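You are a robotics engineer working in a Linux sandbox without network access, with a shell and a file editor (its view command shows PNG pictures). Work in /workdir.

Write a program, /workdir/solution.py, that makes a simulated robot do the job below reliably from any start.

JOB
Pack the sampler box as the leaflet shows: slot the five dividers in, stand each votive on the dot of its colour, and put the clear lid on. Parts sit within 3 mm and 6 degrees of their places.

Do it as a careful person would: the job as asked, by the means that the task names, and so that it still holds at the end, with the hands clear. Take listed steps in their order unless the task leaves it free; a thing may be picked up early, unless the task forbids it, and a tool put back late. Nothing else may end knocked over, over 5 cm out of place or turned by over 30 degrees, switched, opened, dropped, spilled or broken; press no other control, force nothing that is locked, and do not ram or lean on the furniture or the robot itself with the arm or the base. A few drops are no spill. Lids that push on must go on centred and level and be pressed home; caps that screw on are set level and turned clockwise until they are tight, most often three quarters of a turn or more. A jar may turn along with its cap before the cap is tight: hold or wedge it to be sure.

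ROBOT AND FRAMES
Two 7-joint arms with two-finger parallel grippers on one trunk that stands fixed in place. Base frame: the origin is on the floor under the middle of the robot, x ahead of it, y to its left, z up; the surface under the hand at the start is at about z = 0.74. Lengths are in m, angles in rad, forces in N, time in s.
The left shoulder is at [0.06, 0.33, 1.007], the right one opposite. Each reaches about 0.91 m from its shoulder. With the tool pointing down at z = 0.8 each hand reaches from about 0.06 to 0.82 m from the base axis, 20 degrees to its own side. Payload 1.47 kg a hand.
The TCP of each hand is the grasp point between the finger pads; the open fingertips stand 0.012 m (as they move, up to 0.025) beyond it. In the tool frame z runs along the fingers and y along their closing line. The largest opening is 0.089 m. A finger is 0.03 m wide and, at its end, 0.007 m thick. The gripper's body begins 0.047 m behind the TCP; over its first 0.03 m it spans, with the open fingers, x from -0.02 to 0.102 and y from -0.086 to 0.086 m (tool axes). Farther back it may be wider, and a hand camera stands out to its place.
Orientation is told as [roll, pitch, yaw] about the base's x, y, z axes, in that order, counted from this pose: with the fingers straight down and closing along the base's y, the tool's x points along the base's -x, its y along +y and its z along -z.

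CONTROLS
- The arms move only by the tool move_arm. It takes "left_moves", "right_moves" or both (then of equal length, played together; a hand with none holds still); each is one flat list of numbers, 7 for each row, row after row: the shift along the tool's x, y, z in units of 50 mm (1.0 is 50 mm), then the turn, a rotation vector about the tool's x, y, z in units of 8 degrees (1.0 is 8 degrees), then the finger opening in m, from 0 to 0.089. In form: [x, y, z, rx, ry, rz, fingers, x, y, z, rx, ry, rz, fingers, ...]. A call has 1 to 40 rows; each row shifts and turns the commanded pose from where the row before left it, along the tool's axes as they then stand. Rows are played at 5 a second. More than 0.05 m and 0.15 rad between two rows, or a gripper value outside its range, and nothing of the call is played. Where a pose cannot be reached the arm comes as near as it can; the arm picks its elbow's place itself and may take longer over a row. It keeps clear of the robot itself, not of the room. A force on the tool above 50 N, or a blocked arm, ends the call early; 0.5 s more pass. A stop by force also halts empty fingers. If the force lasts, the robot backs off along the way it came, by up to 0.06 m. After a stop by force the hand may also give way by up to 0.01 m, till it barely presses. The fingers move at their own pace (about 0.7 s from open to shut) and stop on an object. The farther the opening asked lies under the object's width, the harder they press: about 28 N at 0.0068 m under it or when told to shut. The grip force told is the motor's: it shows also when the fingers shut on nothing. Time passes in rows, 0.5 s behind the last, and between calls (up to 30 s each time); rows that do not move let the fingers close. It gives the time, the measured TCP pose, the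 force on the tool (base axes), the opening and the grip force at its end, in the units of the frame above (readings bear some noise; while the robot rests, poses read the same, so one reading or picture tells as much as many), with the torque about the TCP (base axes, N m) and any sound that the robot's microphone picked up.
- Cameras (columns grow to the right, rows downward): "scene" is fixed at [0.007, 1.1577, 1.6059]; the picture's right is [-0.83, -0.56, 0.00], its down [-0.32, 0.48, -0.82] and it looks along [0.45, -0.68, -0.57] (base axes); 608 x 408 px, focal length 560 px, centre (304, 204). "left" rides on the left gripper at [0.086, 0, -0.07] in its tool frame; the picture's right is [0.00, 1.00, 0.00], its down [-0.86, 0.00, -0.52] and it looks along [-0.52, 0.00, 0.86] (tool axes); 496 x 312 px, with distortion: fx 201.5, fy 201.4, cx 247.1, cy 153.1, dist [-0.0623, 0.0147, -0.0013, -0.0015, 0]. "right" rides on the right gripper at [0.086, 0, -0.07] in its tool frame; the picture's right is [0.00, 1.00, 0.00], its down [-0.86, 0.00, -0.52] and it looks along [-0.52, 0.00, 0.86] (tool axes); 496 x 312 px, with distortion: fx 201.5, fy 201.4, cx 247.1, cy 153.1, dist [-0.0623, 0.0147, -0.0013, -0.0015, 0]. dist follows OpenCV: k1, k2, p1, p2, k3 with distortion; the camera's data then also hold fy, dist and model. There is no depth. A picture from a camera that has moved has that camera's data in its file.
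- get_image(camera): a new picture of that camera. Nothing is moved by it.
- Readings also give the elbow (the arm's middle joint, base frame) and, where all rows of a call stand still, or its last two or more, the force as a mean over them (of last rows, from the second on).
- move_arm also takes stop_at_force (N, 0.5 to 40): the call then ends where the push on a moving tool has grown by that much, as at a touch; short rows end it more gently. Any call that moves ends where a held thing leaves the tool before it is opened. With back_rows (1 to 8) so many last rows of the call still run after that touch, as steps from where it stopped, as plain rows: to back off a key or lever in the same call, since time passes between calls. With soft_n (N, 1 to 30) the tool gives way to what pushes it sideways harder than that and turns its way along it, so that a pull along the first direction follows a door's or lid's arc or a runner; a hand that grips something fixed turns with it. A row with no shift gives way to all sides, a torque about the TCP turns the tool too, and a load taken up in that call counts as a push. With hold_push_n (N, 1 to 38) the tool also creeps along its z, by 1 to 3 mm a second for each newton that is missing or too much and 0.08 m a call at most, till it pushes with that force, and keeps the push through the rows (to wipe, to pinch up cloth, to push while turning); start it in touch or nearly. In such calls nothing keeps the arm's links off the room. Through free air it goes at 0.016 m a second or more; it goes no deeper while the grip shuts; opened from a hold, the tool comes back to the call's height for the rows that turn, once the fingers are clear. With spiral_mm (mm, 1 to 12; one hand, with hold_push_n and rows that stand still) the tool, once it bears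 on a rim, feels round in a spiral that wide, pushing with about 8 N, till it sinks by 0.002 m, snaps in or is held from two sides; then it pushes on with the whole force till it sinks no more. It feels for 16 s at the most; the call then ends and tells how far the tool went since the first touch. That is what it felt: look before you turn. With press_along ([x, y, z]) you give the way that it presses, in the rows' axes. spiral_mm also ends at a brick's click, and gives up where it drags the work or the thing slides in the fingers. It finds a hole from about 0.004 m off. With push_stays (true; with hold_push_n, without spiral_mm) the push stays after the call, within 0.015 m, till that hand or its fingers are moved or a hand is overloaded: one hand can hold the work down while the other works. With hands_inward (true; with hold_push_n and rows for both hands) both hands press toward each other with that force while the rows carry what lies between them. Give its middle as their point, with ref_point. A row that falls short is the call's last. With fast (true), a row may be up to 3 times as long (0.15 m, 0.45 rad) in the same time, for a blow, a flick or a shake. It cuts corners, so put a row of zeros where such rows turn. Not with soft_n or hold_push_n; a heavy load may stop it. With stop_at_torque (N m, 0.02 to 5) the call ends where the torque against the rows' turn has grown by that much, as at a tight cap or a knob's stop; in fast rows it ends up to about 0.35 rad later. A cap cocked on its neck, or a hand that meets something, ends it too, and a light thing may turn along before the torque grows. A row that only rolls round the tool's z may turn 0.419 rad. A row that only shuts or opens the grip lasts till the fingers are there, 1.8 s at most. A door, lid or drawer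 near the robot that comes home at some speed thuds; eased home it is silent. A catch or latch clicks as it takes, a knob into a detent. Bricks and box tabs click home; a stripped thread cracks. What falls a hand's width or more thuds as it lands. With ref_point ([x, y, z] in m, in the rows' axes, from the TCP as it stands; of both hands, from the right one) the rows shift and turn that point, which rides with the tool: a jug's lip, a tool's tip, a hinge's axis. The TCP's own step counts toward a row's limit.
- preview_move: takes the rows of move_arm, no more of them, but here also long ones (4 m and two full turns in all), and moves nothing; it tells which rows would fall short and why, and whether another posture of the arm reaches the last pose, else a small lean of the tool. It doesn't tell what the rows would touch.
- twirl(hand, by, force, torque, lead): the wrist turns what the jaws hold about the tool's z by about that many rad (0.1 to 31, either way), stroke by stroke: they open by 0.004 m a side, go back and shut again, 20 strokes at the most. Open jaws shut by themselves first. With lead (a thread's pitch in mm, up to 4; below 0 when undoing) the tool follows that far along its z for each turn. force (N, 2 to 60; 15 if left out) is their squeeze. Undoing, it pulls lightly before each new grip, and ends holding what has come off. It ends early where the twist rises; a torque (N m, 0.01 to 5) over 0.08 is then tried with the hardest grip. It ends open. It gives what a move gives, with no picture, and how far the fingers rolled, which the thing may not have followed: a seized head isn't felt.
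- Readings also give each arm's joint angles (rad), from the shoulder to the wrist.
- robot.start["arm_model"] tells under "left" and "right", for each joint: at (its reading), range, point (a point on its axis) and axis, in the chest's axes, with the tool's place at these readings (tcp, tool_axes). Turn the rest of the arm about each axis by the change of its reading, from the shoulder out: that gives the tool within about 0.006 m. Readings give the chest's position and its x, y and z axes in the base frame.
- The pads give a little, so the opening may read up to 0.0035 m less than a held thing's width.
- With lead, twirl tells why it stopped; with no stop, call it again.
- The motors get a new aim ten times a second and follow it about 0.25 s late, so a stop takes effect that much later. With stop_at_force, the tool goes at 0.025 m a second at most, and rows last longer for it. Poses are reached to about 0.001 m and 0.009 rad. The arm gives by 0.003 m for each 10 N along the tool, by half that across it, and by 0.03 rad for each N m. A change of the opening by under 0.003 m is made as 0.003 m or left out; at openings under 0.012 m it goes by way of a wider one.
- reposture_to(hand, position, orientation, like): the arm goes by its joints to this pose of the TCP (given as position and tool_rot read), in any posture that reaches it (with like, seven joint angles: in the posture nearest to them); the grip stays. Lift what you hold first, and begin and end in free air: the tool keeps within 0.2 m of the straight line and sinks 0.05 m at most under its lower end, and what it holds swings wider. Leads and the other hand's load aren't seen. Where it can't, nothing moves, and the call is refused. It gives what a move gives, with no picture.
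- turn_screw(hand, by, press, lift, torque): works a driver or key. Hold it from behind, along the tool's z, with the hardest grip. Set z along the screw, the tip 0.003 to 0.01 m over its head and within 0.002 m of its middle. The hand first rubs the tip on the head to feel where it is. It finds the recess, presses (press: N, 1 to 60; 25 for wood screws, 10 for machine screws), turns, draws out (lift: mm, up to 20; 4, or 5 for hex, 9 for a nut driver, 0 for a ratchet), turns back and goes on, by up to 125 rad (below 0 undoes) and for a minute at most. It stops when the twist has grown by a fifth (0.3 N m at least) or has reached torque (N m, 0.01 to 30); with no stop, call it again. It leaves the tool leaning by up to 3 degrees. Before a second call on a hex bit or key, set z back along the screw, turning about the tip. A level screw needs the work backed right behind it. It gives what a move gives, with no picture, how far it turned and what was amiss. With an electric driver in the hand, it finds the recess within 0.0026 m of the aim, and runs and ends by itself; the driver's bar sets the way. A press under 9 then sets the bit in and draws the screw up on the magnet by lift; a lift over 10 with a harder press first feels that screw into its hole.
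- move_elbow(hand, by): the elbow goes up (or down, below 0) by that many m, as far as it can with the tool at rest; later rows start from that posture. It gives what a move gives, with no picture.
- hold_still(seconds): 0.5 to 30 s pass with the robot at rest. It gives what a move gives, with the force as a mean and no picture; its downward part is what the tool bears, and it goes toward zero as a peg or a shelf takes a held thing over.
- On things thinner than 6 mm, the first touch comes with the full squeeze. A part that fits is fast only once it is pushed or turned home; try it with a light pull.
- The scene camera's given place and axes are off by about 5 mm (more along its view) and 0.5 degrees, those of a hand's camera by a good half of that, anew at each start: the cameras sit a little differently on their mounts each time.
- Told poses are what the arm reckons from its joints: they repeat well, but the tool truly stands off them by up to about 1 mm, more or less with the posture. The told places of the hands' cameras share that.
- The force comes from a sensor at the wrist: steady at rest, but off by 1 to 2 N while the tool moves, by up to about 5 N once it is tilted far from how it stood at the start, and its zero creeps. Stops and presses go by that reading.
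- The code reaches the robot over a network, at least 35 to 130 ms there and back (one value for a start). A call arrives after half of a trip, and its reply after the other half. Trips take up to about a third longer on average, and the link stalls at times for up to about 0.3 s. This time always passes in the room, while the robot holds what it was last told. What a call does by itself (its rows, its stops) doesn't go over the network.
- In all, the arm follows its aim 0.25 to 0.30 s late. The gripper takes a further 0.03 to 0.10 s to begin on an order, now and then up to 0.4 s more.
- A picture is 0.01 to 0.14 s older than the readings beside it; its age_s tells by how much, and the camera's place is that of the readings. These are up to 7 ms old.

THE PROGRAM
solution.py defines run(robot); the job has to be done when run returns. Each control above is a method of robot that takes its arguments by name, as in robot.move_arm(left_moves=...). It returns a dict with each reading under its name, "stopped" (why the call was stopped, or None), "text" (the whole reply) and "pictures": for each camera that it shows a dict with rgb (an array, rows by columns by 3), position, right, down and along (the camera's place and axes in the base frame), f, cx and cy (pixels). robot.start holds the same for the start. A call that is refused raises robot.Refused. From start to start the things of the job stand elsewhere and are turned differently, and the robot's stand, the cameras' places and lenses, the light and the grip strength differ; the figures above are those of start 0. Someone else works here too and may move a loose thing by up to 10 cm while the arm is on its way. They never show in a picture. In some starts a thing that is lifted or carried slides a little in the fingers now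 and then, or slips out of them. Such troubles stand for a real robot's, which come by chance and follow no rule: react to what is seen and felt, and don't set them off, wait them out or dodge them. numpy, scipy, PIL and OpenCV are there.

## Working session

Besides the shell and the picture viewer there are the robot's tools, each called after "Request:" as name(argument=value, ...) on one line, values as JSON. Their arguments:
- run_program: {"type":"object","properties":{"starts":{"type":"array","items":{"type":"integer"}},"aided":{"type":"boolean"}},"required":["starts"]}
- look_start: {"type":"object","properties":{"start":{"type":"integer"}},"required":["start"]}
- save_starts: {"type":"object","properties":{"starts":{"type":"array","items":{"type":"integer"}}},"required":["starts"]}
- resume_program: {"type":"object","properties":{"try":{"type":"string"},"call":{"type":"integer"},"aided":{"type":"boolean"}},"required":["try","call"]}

Start 0 reads:
time_s: 0.0
left_position: [0.3575, 0.2928, 1.0917]
left_tool_rot: [0.0, 0.0, -0.002]
left_force: [0.0, 0.0, 0.0]
left_wrist_torque: [0.0, 0.0, 0.0]
left_grip_width: 0.0888
left_grip_force: 0.1
left_joint angles: [1.241, -0.885, -0.658, 2.185, -0.497, 1.705, -2.433]
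left_elbow: [0.025, 0.5299, 1.2249]
right_position: [0.4625, 0.0134, 1.0342]
right_tool_rot: [0.0, 0.0, 0.0]
right_force: [0.0, 0.0, 0.0]
right_wrist_torque: [0.0, 0.0, 0.0]
right_grip_width: 0.0888
right_grip_force: 0.1
right_joint angles: [0.562, 0.175, 0.161, 1.637, -0.028, 1.332, -2.416]
right_elbow: [0.1419, -0.2689, 1.287]
chest position: [-0.0002, 0.0, 1.007]
chest axes: [[1.0, 0.0, 0.0], [0.0, 1.0, 0.0], [0.0, 0.0, 1.0]]
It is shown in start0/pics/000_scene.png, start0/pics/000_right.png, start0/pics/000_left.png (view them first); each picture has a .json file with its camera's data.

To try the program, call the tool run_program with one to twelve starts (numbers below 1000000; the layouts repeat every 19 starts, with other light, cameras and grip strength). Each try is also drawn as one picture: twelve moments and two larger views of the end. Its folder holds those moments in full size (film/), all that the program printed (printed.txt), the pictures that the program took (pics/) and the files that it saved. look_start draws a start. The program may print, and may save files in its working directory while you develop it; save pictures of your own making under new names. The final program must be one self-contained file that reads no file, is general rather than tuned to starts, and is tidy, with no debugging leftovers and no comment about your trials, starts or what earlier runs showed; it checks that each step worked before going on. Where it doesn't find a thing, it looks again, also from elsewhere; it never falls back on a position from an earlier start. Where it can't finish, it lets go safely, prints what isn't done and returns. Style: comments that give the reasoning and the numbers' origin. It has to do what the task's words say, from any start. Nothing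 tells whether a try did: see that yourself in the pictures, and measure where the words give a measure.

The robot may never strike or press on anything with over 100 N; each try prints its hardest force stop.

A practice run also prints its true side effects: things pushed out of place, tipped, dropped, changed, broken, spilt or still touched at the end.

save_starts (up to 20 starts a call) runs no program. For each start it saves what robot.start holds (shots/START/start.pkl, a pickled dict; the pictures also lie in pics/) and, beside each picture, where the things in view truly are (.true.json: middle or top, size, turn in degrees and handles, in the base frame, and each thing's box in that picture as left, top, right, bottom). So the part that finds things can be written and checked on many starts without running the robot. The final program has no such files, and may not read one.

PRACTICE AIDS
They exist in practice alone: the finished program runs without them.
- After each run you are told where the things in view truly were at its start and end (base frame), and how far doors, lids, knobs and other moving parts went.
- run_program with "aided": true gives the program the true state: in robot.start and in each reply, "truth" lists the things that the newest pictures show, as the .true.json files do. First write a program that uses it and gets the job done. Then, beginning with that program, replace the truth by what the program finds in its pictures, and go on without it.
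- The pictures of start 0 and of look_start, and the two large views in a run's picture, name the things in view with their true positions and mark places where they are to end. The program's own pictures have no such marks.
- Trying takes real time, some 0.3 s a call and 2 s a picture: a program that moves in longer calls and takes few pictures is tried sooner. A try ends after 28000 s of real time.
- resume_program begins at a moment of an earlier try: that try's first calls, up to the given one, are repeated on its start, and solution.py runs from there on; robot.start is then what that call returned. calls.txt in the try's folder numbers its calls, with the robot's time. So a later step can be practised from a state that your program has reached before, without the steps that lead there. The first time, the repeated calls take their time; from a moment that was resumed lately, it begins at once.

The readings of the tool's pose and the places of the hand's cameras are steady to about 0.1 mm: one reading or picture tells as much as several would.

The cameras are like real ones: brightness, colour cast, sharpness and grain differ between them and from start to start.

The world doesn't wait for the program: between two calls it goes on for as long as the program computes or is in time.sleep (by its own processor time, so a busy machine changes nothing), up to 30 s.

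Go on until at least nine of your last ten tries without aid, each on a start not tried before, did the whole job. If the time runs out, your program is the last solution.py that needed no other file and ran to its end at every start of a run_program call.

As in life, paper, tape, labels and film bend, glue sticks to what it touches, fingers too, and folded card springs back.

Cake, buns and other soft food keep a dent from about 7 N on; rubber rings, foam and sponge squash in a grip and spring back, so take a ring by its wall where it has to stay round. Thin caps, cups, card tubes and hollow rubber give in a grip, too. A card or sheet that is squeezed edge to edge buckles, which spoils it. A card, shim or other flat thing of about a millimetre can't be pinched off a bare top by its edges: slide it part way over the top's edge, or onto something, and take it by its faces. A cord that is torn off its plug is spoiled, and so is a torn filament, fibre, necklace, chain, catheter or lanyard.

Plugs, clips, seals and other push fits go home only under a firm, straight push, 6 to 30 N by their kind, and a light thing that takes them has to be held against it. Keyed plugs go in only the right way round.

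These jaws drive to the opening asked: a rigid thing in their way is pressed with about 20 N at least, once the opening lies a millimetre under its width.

```bash
cd /workdir; ls -laR . | head -50; cat start0/pics/*.json; nproc; free -g; python3 -c "import cv2, scipy, numpy; print(cv2.__version__, scipy.__version__, numpy.__version__)"
```

```text
.:
total 16
drwxr-xr-x  4 agent agent 4096 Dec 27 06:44 .
drwxr-xr-x 22 root  root  4096 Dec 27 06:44 ..
drwxr-xr-x  2 agent agent 4096 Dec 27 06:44 pics
drwxr-xr-x  3 agent agent 4096 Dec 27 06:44 start0

./pics:
total 8
drwxr-xr-x 2 agent agent 4096 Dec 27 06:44 .
drwxr-xr-x 4 agent agent 4096 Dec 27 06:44 ..

./start0:
total 12
drwxr-xr-x 3 agent agent 4096 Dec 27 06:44 .
drwxr-xr-x 4 agent agent 4096 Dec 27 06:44 ..
drwxr-xr-x 2 agent agent 4096 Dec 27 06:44 pics

./start0/pics:
total 860
drwxr-xr-x 2 agent agent   4096 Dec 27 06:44 .
drwxr-xr-x 3 agent agent   4096 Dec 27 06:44 ..
-rw-r--r-- 1 agent agent    277 Jan  1  1970 000_left.json
-rw-r--r-- 1 agent agent 244082 Jan  1  1970 000_left.png
-rw-r--r-- 1 agent agent    267 Jan  1  1970 000_right.json
-rw-r--r-- 1 agent agent 236605 Jan  1  1970 000_right.png
-rw-r--r-- 1 agent agent    196 Jan  1  1970 000_scene.json
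-rw-r--r-- 1 agent agent 374369 Jan  1  1970 000_scene.png
{"position": [0.2708, 0.2929, 1.1613], "right": [0.0028, 1.0, -0.0011], "down": [0.8555, -0.0018, 0.5177], "along": [0.5177, -0.0023, -0.8555], "f": 201.5, "cx": 247.1, "cy": 153.1, "fy": 201.4, "dist": [-0.0623, 0.0147, -0.0013, -0.0015, 0], "model": "radial", "age_s": 0.088}{"position": [0.3762, 0.014, 1.1042], "right": [-0.0001, 1.0, -0.0], "down": [0.856, 0.0001, 0.5169], "along": [0.5169, 0.0, -0.856], "f": 201.5, "cx": 247.1, "cy": 153.1, "fy": 201.4, "dist": [-0.0623, 0.0147, -0.0013, -0.0015, 0], "model": "radial", "age_s": 0.077}{"position": [0.007, 1.1577, 1.6059], "right": [-0.8318, -0.5551, 0.0], "down": [-0.3184, 0.4771, -0.8191], "along": [0.4547, -0.6813, -0.5736], "f": 560.5, "cx": 304.0, "cy": 204.0, "age_s": 0.1}2
               total        used        free      shared  buff/cache   available
Mem:               3           0           3           0           0           3
Swap:              0           0           0
4.12.0 1.16.1 2.3.5
```

View /workdir/start0/pics/000_scene.png

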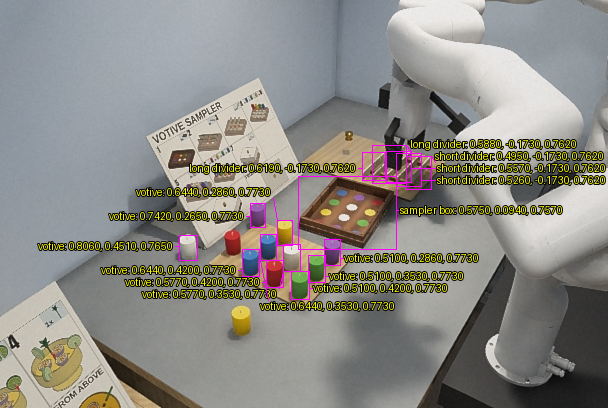

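View /workdir/start0/pics/000_right.png

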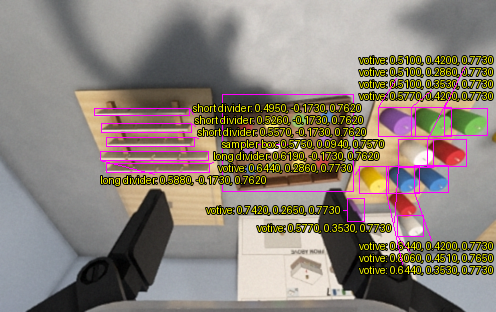

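View /workdir/start0/pics/000_left.png

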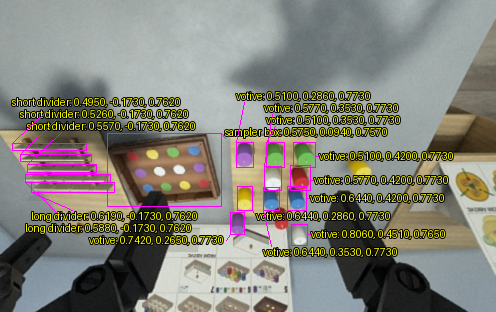

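Request:
save_starts(starts=[0,1,2,3,4,5,6,7,8,9,10,11,12,13,14,15,16,17,18])

```text
shots/0: start.pkl, pics/000_scene.true.json, pics/000_right.true.json, pics/000_left.true.json
shots/1: start.pkl, pics/000_scene.true.json, pics/000_right.true.json, pics/000_left.true.json
shots/2: start.pkl, pics/000_scene.true.json, pics/000_right.true.json, pics/000_left.true.json
shots/3: start.pkl, pics/000_scene.true.json, pics/000_right.true.json, pics/000_left.true.json
shots/4: start.pkl, pics/000_scene.true.json, pics/000_right.true.json, pics/000_left.true.json
shots/5: start.pkl, pics/000_scene.true.json, pics/000_right.true.json, pics/000_left.true.json
shots/6: start.pkl, pics/000_scene.true.json, pics/000_right.true.json, pics/000_left.true.json
shots/7: start.pkl, pics/000_scene.true.json, pics/000_right.true.json, pics/000_left.true.json
shots/8: start.pkl, pics/000_scene.true.json, pics/000_right.true.json, pics/000_left.true.json
shots/9: start.pkl, pics/000_scene.true.json, pics/000_right.true.json, pics/000_left.true.json
shots/10: start.pkl, pics/000_scene.true.json, pics/000_right.true.json, pics/000_left.true.json
shots/11: start.pkl, pics/000_scene.true.json, pics/000_right.true.json, pics/000_left.true.json
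shots/12: start.pkl, pics/000_scene.true.json, pics/000_right.true.json, pics/000_left.true.json
shots/13: start.pkl, pics/000_scene.true.json, pics/000_right.true.json, pics/000_left.true.json
shots/14: start.pkl, pics/000_scene.true.json, pics/000_right.true.json, pics/000_left.true.json
shots/15: start.pkl, pics/000_scene.true.json, pics/000_right.true.json, pics/000_left.true.json
shots/16: start.pkl, pics/000_scene.true.json, pics/000_right.true.json, pics/000_left.true.json
shots/17: start.pkl, pics/000_scene.true.json, pics/000_right.true.json, pics/000_left.true.json
shots/18: start.pkl, pics/000_scene.true.json, pics/000_right.true.json, pics/000_left.true.json
```

```bash
cd /workdir; ls shots/0 shots/0/pics; for c in scene left right; do echo; cat shots/0/pics/000_$c.true.json; done; python3 -c "
import pickle
d=pickle.load(open('shots/0/start.pkl','rb'))
for k,v in d.items():
    if k=='pictures':
        for c,p in v.items(): print(c,{kk:(vv.shape if hasattr(vv,'shape') and vv.ndim>1 else vv) for kk,vv in p.items()})
    else: print(k,repr(v))
"
```

```text
shots/0:
pics
start.pkl

shots/0/pics:
000_left.json
000_left.png
000_left.true.json
000_right.json
000_right.png
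000_right.true.json
000_scene.json
000_scene.png
000_scene.true.json

{"time_s": 0.0, "things": [{"name": "sampler box", "centre": [0.575, 0.094, 0.757], "size": [0.232, 0.18, 0.035], "yaw": -83.0, "tilt": 0, "foot_top_z": [0.74, 0.775], "box": [298, 176, 396, 249]}, {"name": "long divider", "centre": [0.619, -0.173, 0.762], "size": [0.214, 0.003, 0.028], "yaw": -90.0, "tilt": 0, "foot_top_z": [0.748, 0.776], "box": [362, 152, 385, 180]}, {"name": "long divider", "centre": [0.588, -0.173, 0.762], "size": [0.214, 0.003, 0.028], "yaw": -90.0, "tilt": 0, "foot_top_z": [0.748, 0.776], "box": [372, 145, 406, 183]}, {"name": "short divider", "centre": [0.557, -0.173, 0.762], "size": [0.162, 0.003, 0.028], "yaw": -90.0, "tilt": 0, "foot_top_z": [0.748, 0.776], "box": [386, 151, 411, 182]}, {"name": "short divider", "centre": [0.526, -0.173, 0.762], "size": [0.162, 0.003, 0.028], "yaw": -90.0, "tilt": 0, "foot_top_z": [0.748, 0.776], "box": [396, 153, 421, 186]}, {"name": "short divider", "centre": [0.495, -0.173, 0.762], "size": [0.162, 0.003, 0.028], "yaw": -90.0, "tilt": 0, "foot_top_z": [0.748, 0.776], "box": [406, 156, 431, 189]}, {"name": "votive", "centre": [0.577, 0.42, 0.773], "size": [0.038, 0.038, 0.05], "yaw": -90.0, "tilt": 0, "foot_top_z": [0.748, 0.798], "box": [266, 260, 283, 287]}, {"name": "votive", "centre": [0.644, 0.286, 0.773], "size": [0.038, 0.038, 0.05], "yaw": -90.0, "tilt": 0, "foot_top_z": [0.748, 0.798], "box": [277, 220, 292, 245]}, {"name": "votive", "centre": [0.51, 0.353, 0.773], "size": [0.038, 0.038, 0.05], "yaw": -90.0, "tilt": 0, "foot_top_z": [0.748, 0.798], "box": [308, 255, 325, 282]}, {"name": "votive", "centre": [0.644, 0.42, 0.773], "size": [0.038, 0.038, 0.05], "yaw": -90.0, "tilt": 0, "foot_top_z": [0.748, 0.798], "box": [242, 249, 259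, 276]}, {"name": "votive", "centre": [0.742, 0.265, 0.773], "size": [0.038, 0.038, 0.05], "yaw": -10.0, "tilt": 0, "foot_top_z": [0.748, 0.798], "box": [250, 203, 265, 227]}, {"name": "votive", "centre": [0.577, 0.353, 0.773], "size": [0.038, 0.038, 0.05], "yaw": -90.0, "tilt": 0, "foot_top_z": [0.748, 0.798], "box": [283, 244, 300, 271]}, {"name": "votive", "centre": [0.806, 0.451, 0.765], "size": [0.038, 0.038, 0.05], "yaw": 96.0, "tilt": 0, "foot_top_z": [0.74, 0.79], "box": [179, 235, 197, 260]}, {"name": "votive", "centre": [0.51, 0.286, 0.773], "size": [0.038, 0.038, 0.05], "yaw": -90.0, "tilt": 0, "foot_top_z": [0.748, 0.798], "box": [324, 239, 340, 265]}, {"name": "votive", "centre": [0.644, 0.353, 0.773], "size": [0.038, 0.038, 0.05], "yaw": -90.0, "tilt": 0, "foot_top_z": [0.748, 0.798], "box": [260, 234, 276, 260]}, {"name": "votive", "centre": [0.51, 0.42, 0.773], "size": [0.038, 0.038, 0.05], "yaw": -90.0, "tilt": 0, "foot_top_z": [0.748, 0.798], "box": [291, 271, 309, 299]}]}
{"time_s": 0.0, "things": [{"name": "sampler box", "centre": [0.575, 0.094, 0.757], "size": [0.232, 0.18, 0.035], "yaw": -83.0, "tilt": 0, "foot_top_z": [0.74, 0.775], "box": [107, 133, 221, 206]}, {"name": "long divider", "centre": [0.619, -0.173, 0.762], "size": [0.214, 0.003, 0.028], "yaw": -90.0, "tilt": 0, "foot_top_z": [0.748, 0.776], "box": [31, 182, 114, 192]}, {"name": "long divider", "centre": [0.588, -0.173, 0.762], "size": [0.214, 0.003, 0.028], "yaw": -90.0, "tilt": 0, "foot_top_z": [0.748, 0.776], "box": [25, 174, 110, 182]}, {"name": "short divider", "centre": [0.557, -0.173, 0.762], "size": [0.162, 0.003, 0.028], "yaw": -90.0, "tilt": 0, "foot_top_z": [0.748, 0.776], "box": [27, 164, 96, 172]}, {"name": "short divider", "centre": [0.526, -0.173, 0.762], "size": [0.162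, 0.003, 0.028], "yaw": -90.0, "tilt": 0, "foot_top_z": [0.748, 0.776], "box": [20, 154, 91, 161]}, {"name": "short divider", "centre": [0.495, -0.173, 0.762], "size": [0.162, 0.003, 0.028], "yaw": -90.0, "tilt": 0, "foot_top_z": [0.748, 0.776], "box": [12, 143, 86, 150]}, {"name": "votive", "centre": [0.577, 0.42, 0.773], "size": [0.038, 0.038, 0.05], "yaw": -90.0, "tilt": 0, "foot_top_z": [0.748, 0.798], "box": [290, 165, 310, 190]}, {"name": "votive", "centre": [0.644, 0.286, 0.773], "size": [0.038, 0.038, 0.05], "yaw": -90.0, "tilt": 0, "foot_top_z": [0.748, 0.798], "box": [237, 186, 252, 210]}, {"name": "votive", "centre": [0.51, 0.353, 0.773], "size": [0.038, 0.038, 0.05], "yaw": -90.0, "tilt": 0, "foot_top_z": [0.748, 0.798], "box": [266, 142, 284, 167]}, {"name": "votive", "centre": [0.644, 0.42, 0.773], "size": [0.038, 0.038, 0.05], "yaw": -90.0, "tilt": 0, "foot_top_z": [0.748, 0.798], "box": [287, 186, 306, 210]}, {"name": "votive", "centre": [0.742, 0.265, 0.773], "size": [0.038, 0.038, 0.05], "yaw": -10.0, "tilt": 0, "foot_top_z": [0.748, 0.798], "box": [230, 212, 244, 234]}, {"name": "votive", "centre": [0.577, 0.353, 0.773], "size": [0.038, 0.038, 0.05], "yaw": -90.0, "tilt": 0, "foot_top_z": [0.748, 0.798], "box": [264, 166, 281, 190]}, {"name": "votive", "centre": [0.806, 0.451, 0.765], "size": [0.038, 0.038, 0.05], "yaw": 96.0, "tilt": 0, "foot_top_z": [0.74, 0.79], "box": [291, 224, 307, 245]}, {"name": "votive", "centre": [0.51, 0.286, 0.773], "size": [0.038, 0.038, 0.05], "yaw": -90.0, "tilt": 0, "foot_top_z": [0.748, 0.798], "box": [236, 142, 253, 167]}, {"name": "votive", "centre": [0.644, 0.353, 0.773], "size": [0.038, 0.038, 0.05], "yaw": -90.0, "tilt": 0, "foot_top_z": [0.748, 0.798], "box": [263, 187, 279, 210]}, {"name": "votive", "centre": [0.51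, 0.42, 0.773], "size": [0.038, 0.038, 0.05], "yaw": -90.0, "tilt": 0, "foot_top_z": [0.748, 0.798], "box": [293, 142, 315, 167]}]}
{"time_s": 0.0, "things": [{"name": "sampler box", "centre": [0.575, 0.094, 0.757], "size": [0.232, 0.18, 0.035], "yaw": -83.0, "tilt": 0, "foot_top_z": [0.74, 0.775], "box": [222, 94, 353, 191]}, {"name": "long divider", "centre": [0.619, -0.173, 0.762], "size": [0.214, 0.003, 0.028], "yaw": -90.0, "tilt": 0, "foot_top_z": [0.748, 0.776], "box": [106, 163, 209, 172]}, {"name": "long divider", "centre": [0.588, -0.173, 0.762], "size": [0.214, 0.003, 0.028], "yaw": -90.0, "tilt": 0, "foot_top_z": [0.748, 0.776], "box": [100, 151, 208, 160]}, {"name": "short divider", "centre": [0.557, -0.173, 0.762], "size": [0.162, 0.003, 0.028], "yaw": -90.0, "tilt": 0, "foot_top_z": [0.748, 0.776], "box": [106, 137, 194, 146]}, {"name": "short divider", "centre": [0.526, -0.173, 0.762], "size": [0.162, 0.003, 0.028], "yaw": -90.0, "tilt": 0, "foot_top_z": [0.748, 0.776], "box": [101, 123, 191, 132]}, {"name": "short divider", "centre": [0.495, -0.173, 0.762], "size": [0.162, 0.003, 0.028], "yaw": -90.0, "tilt": 0, "foot_top_z": [0.748, 0.776], "box": [94, 108, 189, 115]}, {"name": "votive", "centre": [0.577, 0.42, 0.773], "size": [0.038, 0.038, 0.05], "yaw": -90.0, "tilt": 0, "foot_top_z": [0.748, 0.798], "box": [427, 139, 466, 166]}, {"name": "votive", "centre": [0.644, 0.286, 0.773], "size": [0.038, 0.038, 0.05], "yaw": -90.0, "tilt": 0, "foot_top_z": [0.748, 0.798], "box": [359, 166, 388, 193]}, {"name": "votive", "centre": [0.51, 0.353, 0.773], "size": [0.038, 0.038, 0.05], "yaw": -90.0, "tilt": 0, "foot_top_z": [0.748, 0.798], "box": [411, 107, 451, 136]}, {"name": "votive", "centre": [0.644, 0.42, 0.773], "size": [0.038, 0.038, 0.05], "yaw": -90.0, "tilt":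 0, "foot_top_z": [0.748, 0.798], "box": [414, 165, 448, 192]}, {"name": "votive", "centre": [0.742, 0.265, 0.773], "size": [0.038, 0.038, 0.05], "yaw": -10.0, "tilt": 0, "foot_top_z": [0.748, 0.798], "box": [347, 198, 364, 221]}, {"name": "votive", "centre": [0.577, 0.353, 0.773], "size": [0.038, 0.038, 0.05], "yaw": -90.0, "tilt": 0, "foot_top_z": [0.748, 0.798], "box": [398, 139, 433, 167]}, {"name": "votive", "centre": [0.806, 0.451, 0.765], "size": [0.038, 0.038, 0.05], "yaw": 96.0, "tilt": 0, "foot_top_z": [0.74, 0.79], "box": [397, 215, 423, 236]}, {"name": "votive", "centre": [0.51, 0.286, 0.773], "size": [0.038, 0.038, 0.05], "yaw": -90.0, "tilt": 0, "foot_top_z": [0.748, 0.798], "box": [378, 107, 415, 136]}, {"name": "votive", "centre": [0.644, 0.353, 0.773], "size": [0.038, 0.038, 0.05], "yaw": -90.0, "tilt": 0, "foot_top_z": [0.748, 0.798], "box": [386, 166, 419, 193]}, {"name": "votive", "centre": [0.51, 0.42, 0.773], "size": [0.038, 0.038, 0.05], "yaw": -90.0, "tilt": 0, "foot_top_z": [0.748, 0.798], "box": [444, 108, 487, 135]}]}stopped None
text 'time_s: 0.0\nleft_position: [0.3575, 0.2928, 1.0917]\nleft_tool_rot: [0.0, 0.0, -0.002]\nleft_force: [0.0, 0.0, 0.0]\nleft_wrist_torque: [0.0, 0.0, 0.0]\nleft_grip_width: 0.0888\nleft_grip_force: 0.1\nleft_joint angles: [1.241, -0.885, -0.658, 2.185, -0.497, 1.705, -2.433]\nleft_elbow: [0.025, 0.5299, 1.2249]\nright_position: [0.4625, 0.0134, 1.0342]\nright_tool_rot: [0.0, 0.0, 0.0]\nright_force: [0.0, 0.0, 0.0]\nright_wrist_torque: [0.0, 0.0, 0.0]\nright_grip_width: 0.0888\nright_grip_force: 0.1\nright_joint angles: [0.562, 0.175, 0.161, 1.637, -0.028, 1.332, -2.416]\nright_elbow: [0.1419, -0.2689, 1.287]\nchest position: [-0.0002, 0.0, 1.007]\nchest axes: [[1.0, 0.0, 0.0], [0.0, 1.0, 0.0], [0.0, 0.0, 1.0]]'
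time_s 0.0
left_position [0.3575, 0.2928, 1.0917]
left_tool_rot [0.0, 0.0, -0.002]
left_force [0.0, 0.0, 0.0]
left_wrist_torque [0.0, 0.0, 0.0]
left_grip_width 0.0888
left_grip_force 0.1
left_joint angles [1.241, -0.885, -0.658, 2.185, -0.497, 1.705, -2.433]
left_elbow [0.025, 0.5299, 1.2249]
right_position [0.4625, 0.0134, 1.0342]
right_tool_rot [0.0, 0.0, 0.0]
right_force [0.0, 0.0, 0.0]
right_wrist_torque [0.0, 0.0, 0.0]
right_grip_width 0.0888
right_grip_force 0.1
right_joint angles [0.562, 0.175, 0.161, 1.637, -0.028, 1.332, -2.416]
right_elbow [0.1419, -0.2689, 1.287]
chest position [-0.0002, 0.0, 1.007]
chest axes [[1.0, 0.0, 0.0], [0.0, 1.0, 0.0], [0.0, 0.0, 1.0]]
scene {'position': array([0.007 , 1.1577, 1.6059]), 'right': array([-0.8318, -0.5551,  0.    ]), 'down': array([-0.3184,  0.4771, -0.8191]), 'along': array([ 0.4547, -0.6813, -0.5736]), 'f': 560.5, 'cx': 304.0, 'cy': 204.0, 'age_s': 0.1, 'rgb': (408, 608, 3)}
right {'position': array([0.3762, 0.014 , 1.1042]), 'right': array([-1.e-04,  1.e+00, -0.e+00]), 'down': array([8.560e-01, 1.000e-04, 5.169e-01]), 'along': array([ 0.5169,  0.    , -0.856 ]), 'f': 201.5, 'cx': 247.1, 'cy': 153.1, 'fy': 201.4, 'dist': array([-0.0623,  0.0147, -0.0013, -0.0015,  0.    ]), 'model': 'radial', 'age_s': 0.077, 'rgb': (312, 496, 3)}
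left {'position': array([0.2708, 0.2929, 1.1613]), 'right': array([ 0.0028,  1.    , -0.0011]), 'down': array([ 0.8555, -0.0018,  0.5177]), 'along': array([ 0.5177, -0.0023, -0.8555]), 'f': 201.5, 'cx': 247.1, 'cy': 153.1, 'fy': 201.4, 'dist': array([-0.0623,  0.0147, -0.0013, -0.0015,  0.    ]), 'model': 'radial', 'age_s': 0.088, 'rgb': (312, 496, 3)}
arm_model {'left': {'at': [1.24006, -0.88436, -0.65851, 2.1848, -0.49812, 1.70501, -2.43281], 'range': [[-3.05433, 3.05433], [-2.02458, 2.05949], [-3.05433, 3.05433], [-0.05236, 3.15905], [-3.05433, 3.05433], [-1.65806, 3.10669], [-3.05433, 3.05433]], 'point': [[0.06, 0.33, 0.0], [0.06, 0.33, 0.0], [-0.0136, 0.5444, 0.1857], [0.0253, 0.5299, 0.2178], [0.2997, 0.3425, 0.3315], [0.2997, 0.3425, 0.3315], [0.3574, 0.2928, 0.2345]], 'axis': [[0.0, 0.0, -1.0], [0.9458, 0.3247, 0.0], [0.2512, -0.7316, -0.6338], [0.6221, 0.6237, -0.4733], [-0.7508, 0.6466, -0.1348], [0.6526, 0.7577, 0.0001], [-0.0007, 0.0006, 1.0]], 'slides': [False, False, False, False, False, False, False], 'tcp': [0.3575, 0.2927, 0.0847], 'tool_axes': [[-1.0, 0.0022, -0.0007], [0.0022, 1.0, -0.0006], [0.0007, -0.0006, -1.0]]}, 'right': {'at': [0.5613, 0.17436, 0.16127, 1.63677, -0.02827, 1.33238, -2.41571], 'range': [[-3.05433, 3.05433], [-2.02458, 2.05949], [-3.05433, 3.05433], [-0.05236, 3.15905], [-3.05433, 3.05433], [-1.65806, 3.10669], [-3.05433, 3.05433]], 'point': [[0.06, -0.33, 0.0], [0.06, -0.33, 0.0], [0.103, -0.3029, 0.2886], [0.1418, -0.2686, 0.2796], [0.4056, -0.037, 0.2741], [0.4056, -0.037, 0.2741], [0.4624, 0.0136, 0.1771]], 'axis': [[0.0, 0.0, 1.0], [-0.5323, 0.8466, 0.0], [0.1469, 0.0924, 0.9848], [-0.6592, 0.7515, 0.0278], [0.7262, 0.6458, -0.2358], [-0.6644, 0.7474, 0.0005], [0.0, 0.0006, -1.0]], 'slides': [False, False, False, False, False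, False, False], 'tcp': [0.4624, 0.0136, 0.0273], 'tool_axes': [[-1.0, -0.0008, 0.0], [-0.0008, 1.0, 0.0006], [0.0, 0.0006, -1.0]]}}
```

```bash
cd /workdir; mkdir -p v; python3 -c "
import cv2, numpy as np
for c in ['scene','left','right']:
    im=cv2.imread(f'shots/0/pics/000_{c}.png'); cv2.imwrite(f'v/s0_{c}.png', cv2.resize(im,None,fx=3,fy=3,interpolation=cv2.INTER_CUBIC))
ims=[cv2.imread(f'shots/{s}/pics/000_scene.png') for s in range(19)]+[np.zeros((408,608,3),np.uint8)]*5
for k in range(3):
    a=ims[k*9:k*9+9]
    a+= [np.zeros((408,608,3),np.uint8)]*(9-len(a))
    cv2.imwrite(f'v/scenes{k}.png', np.vstack([np.hstack(a[i*3:i*3+3]) for i in range(3)]))
"
```

```text
(no output)
```

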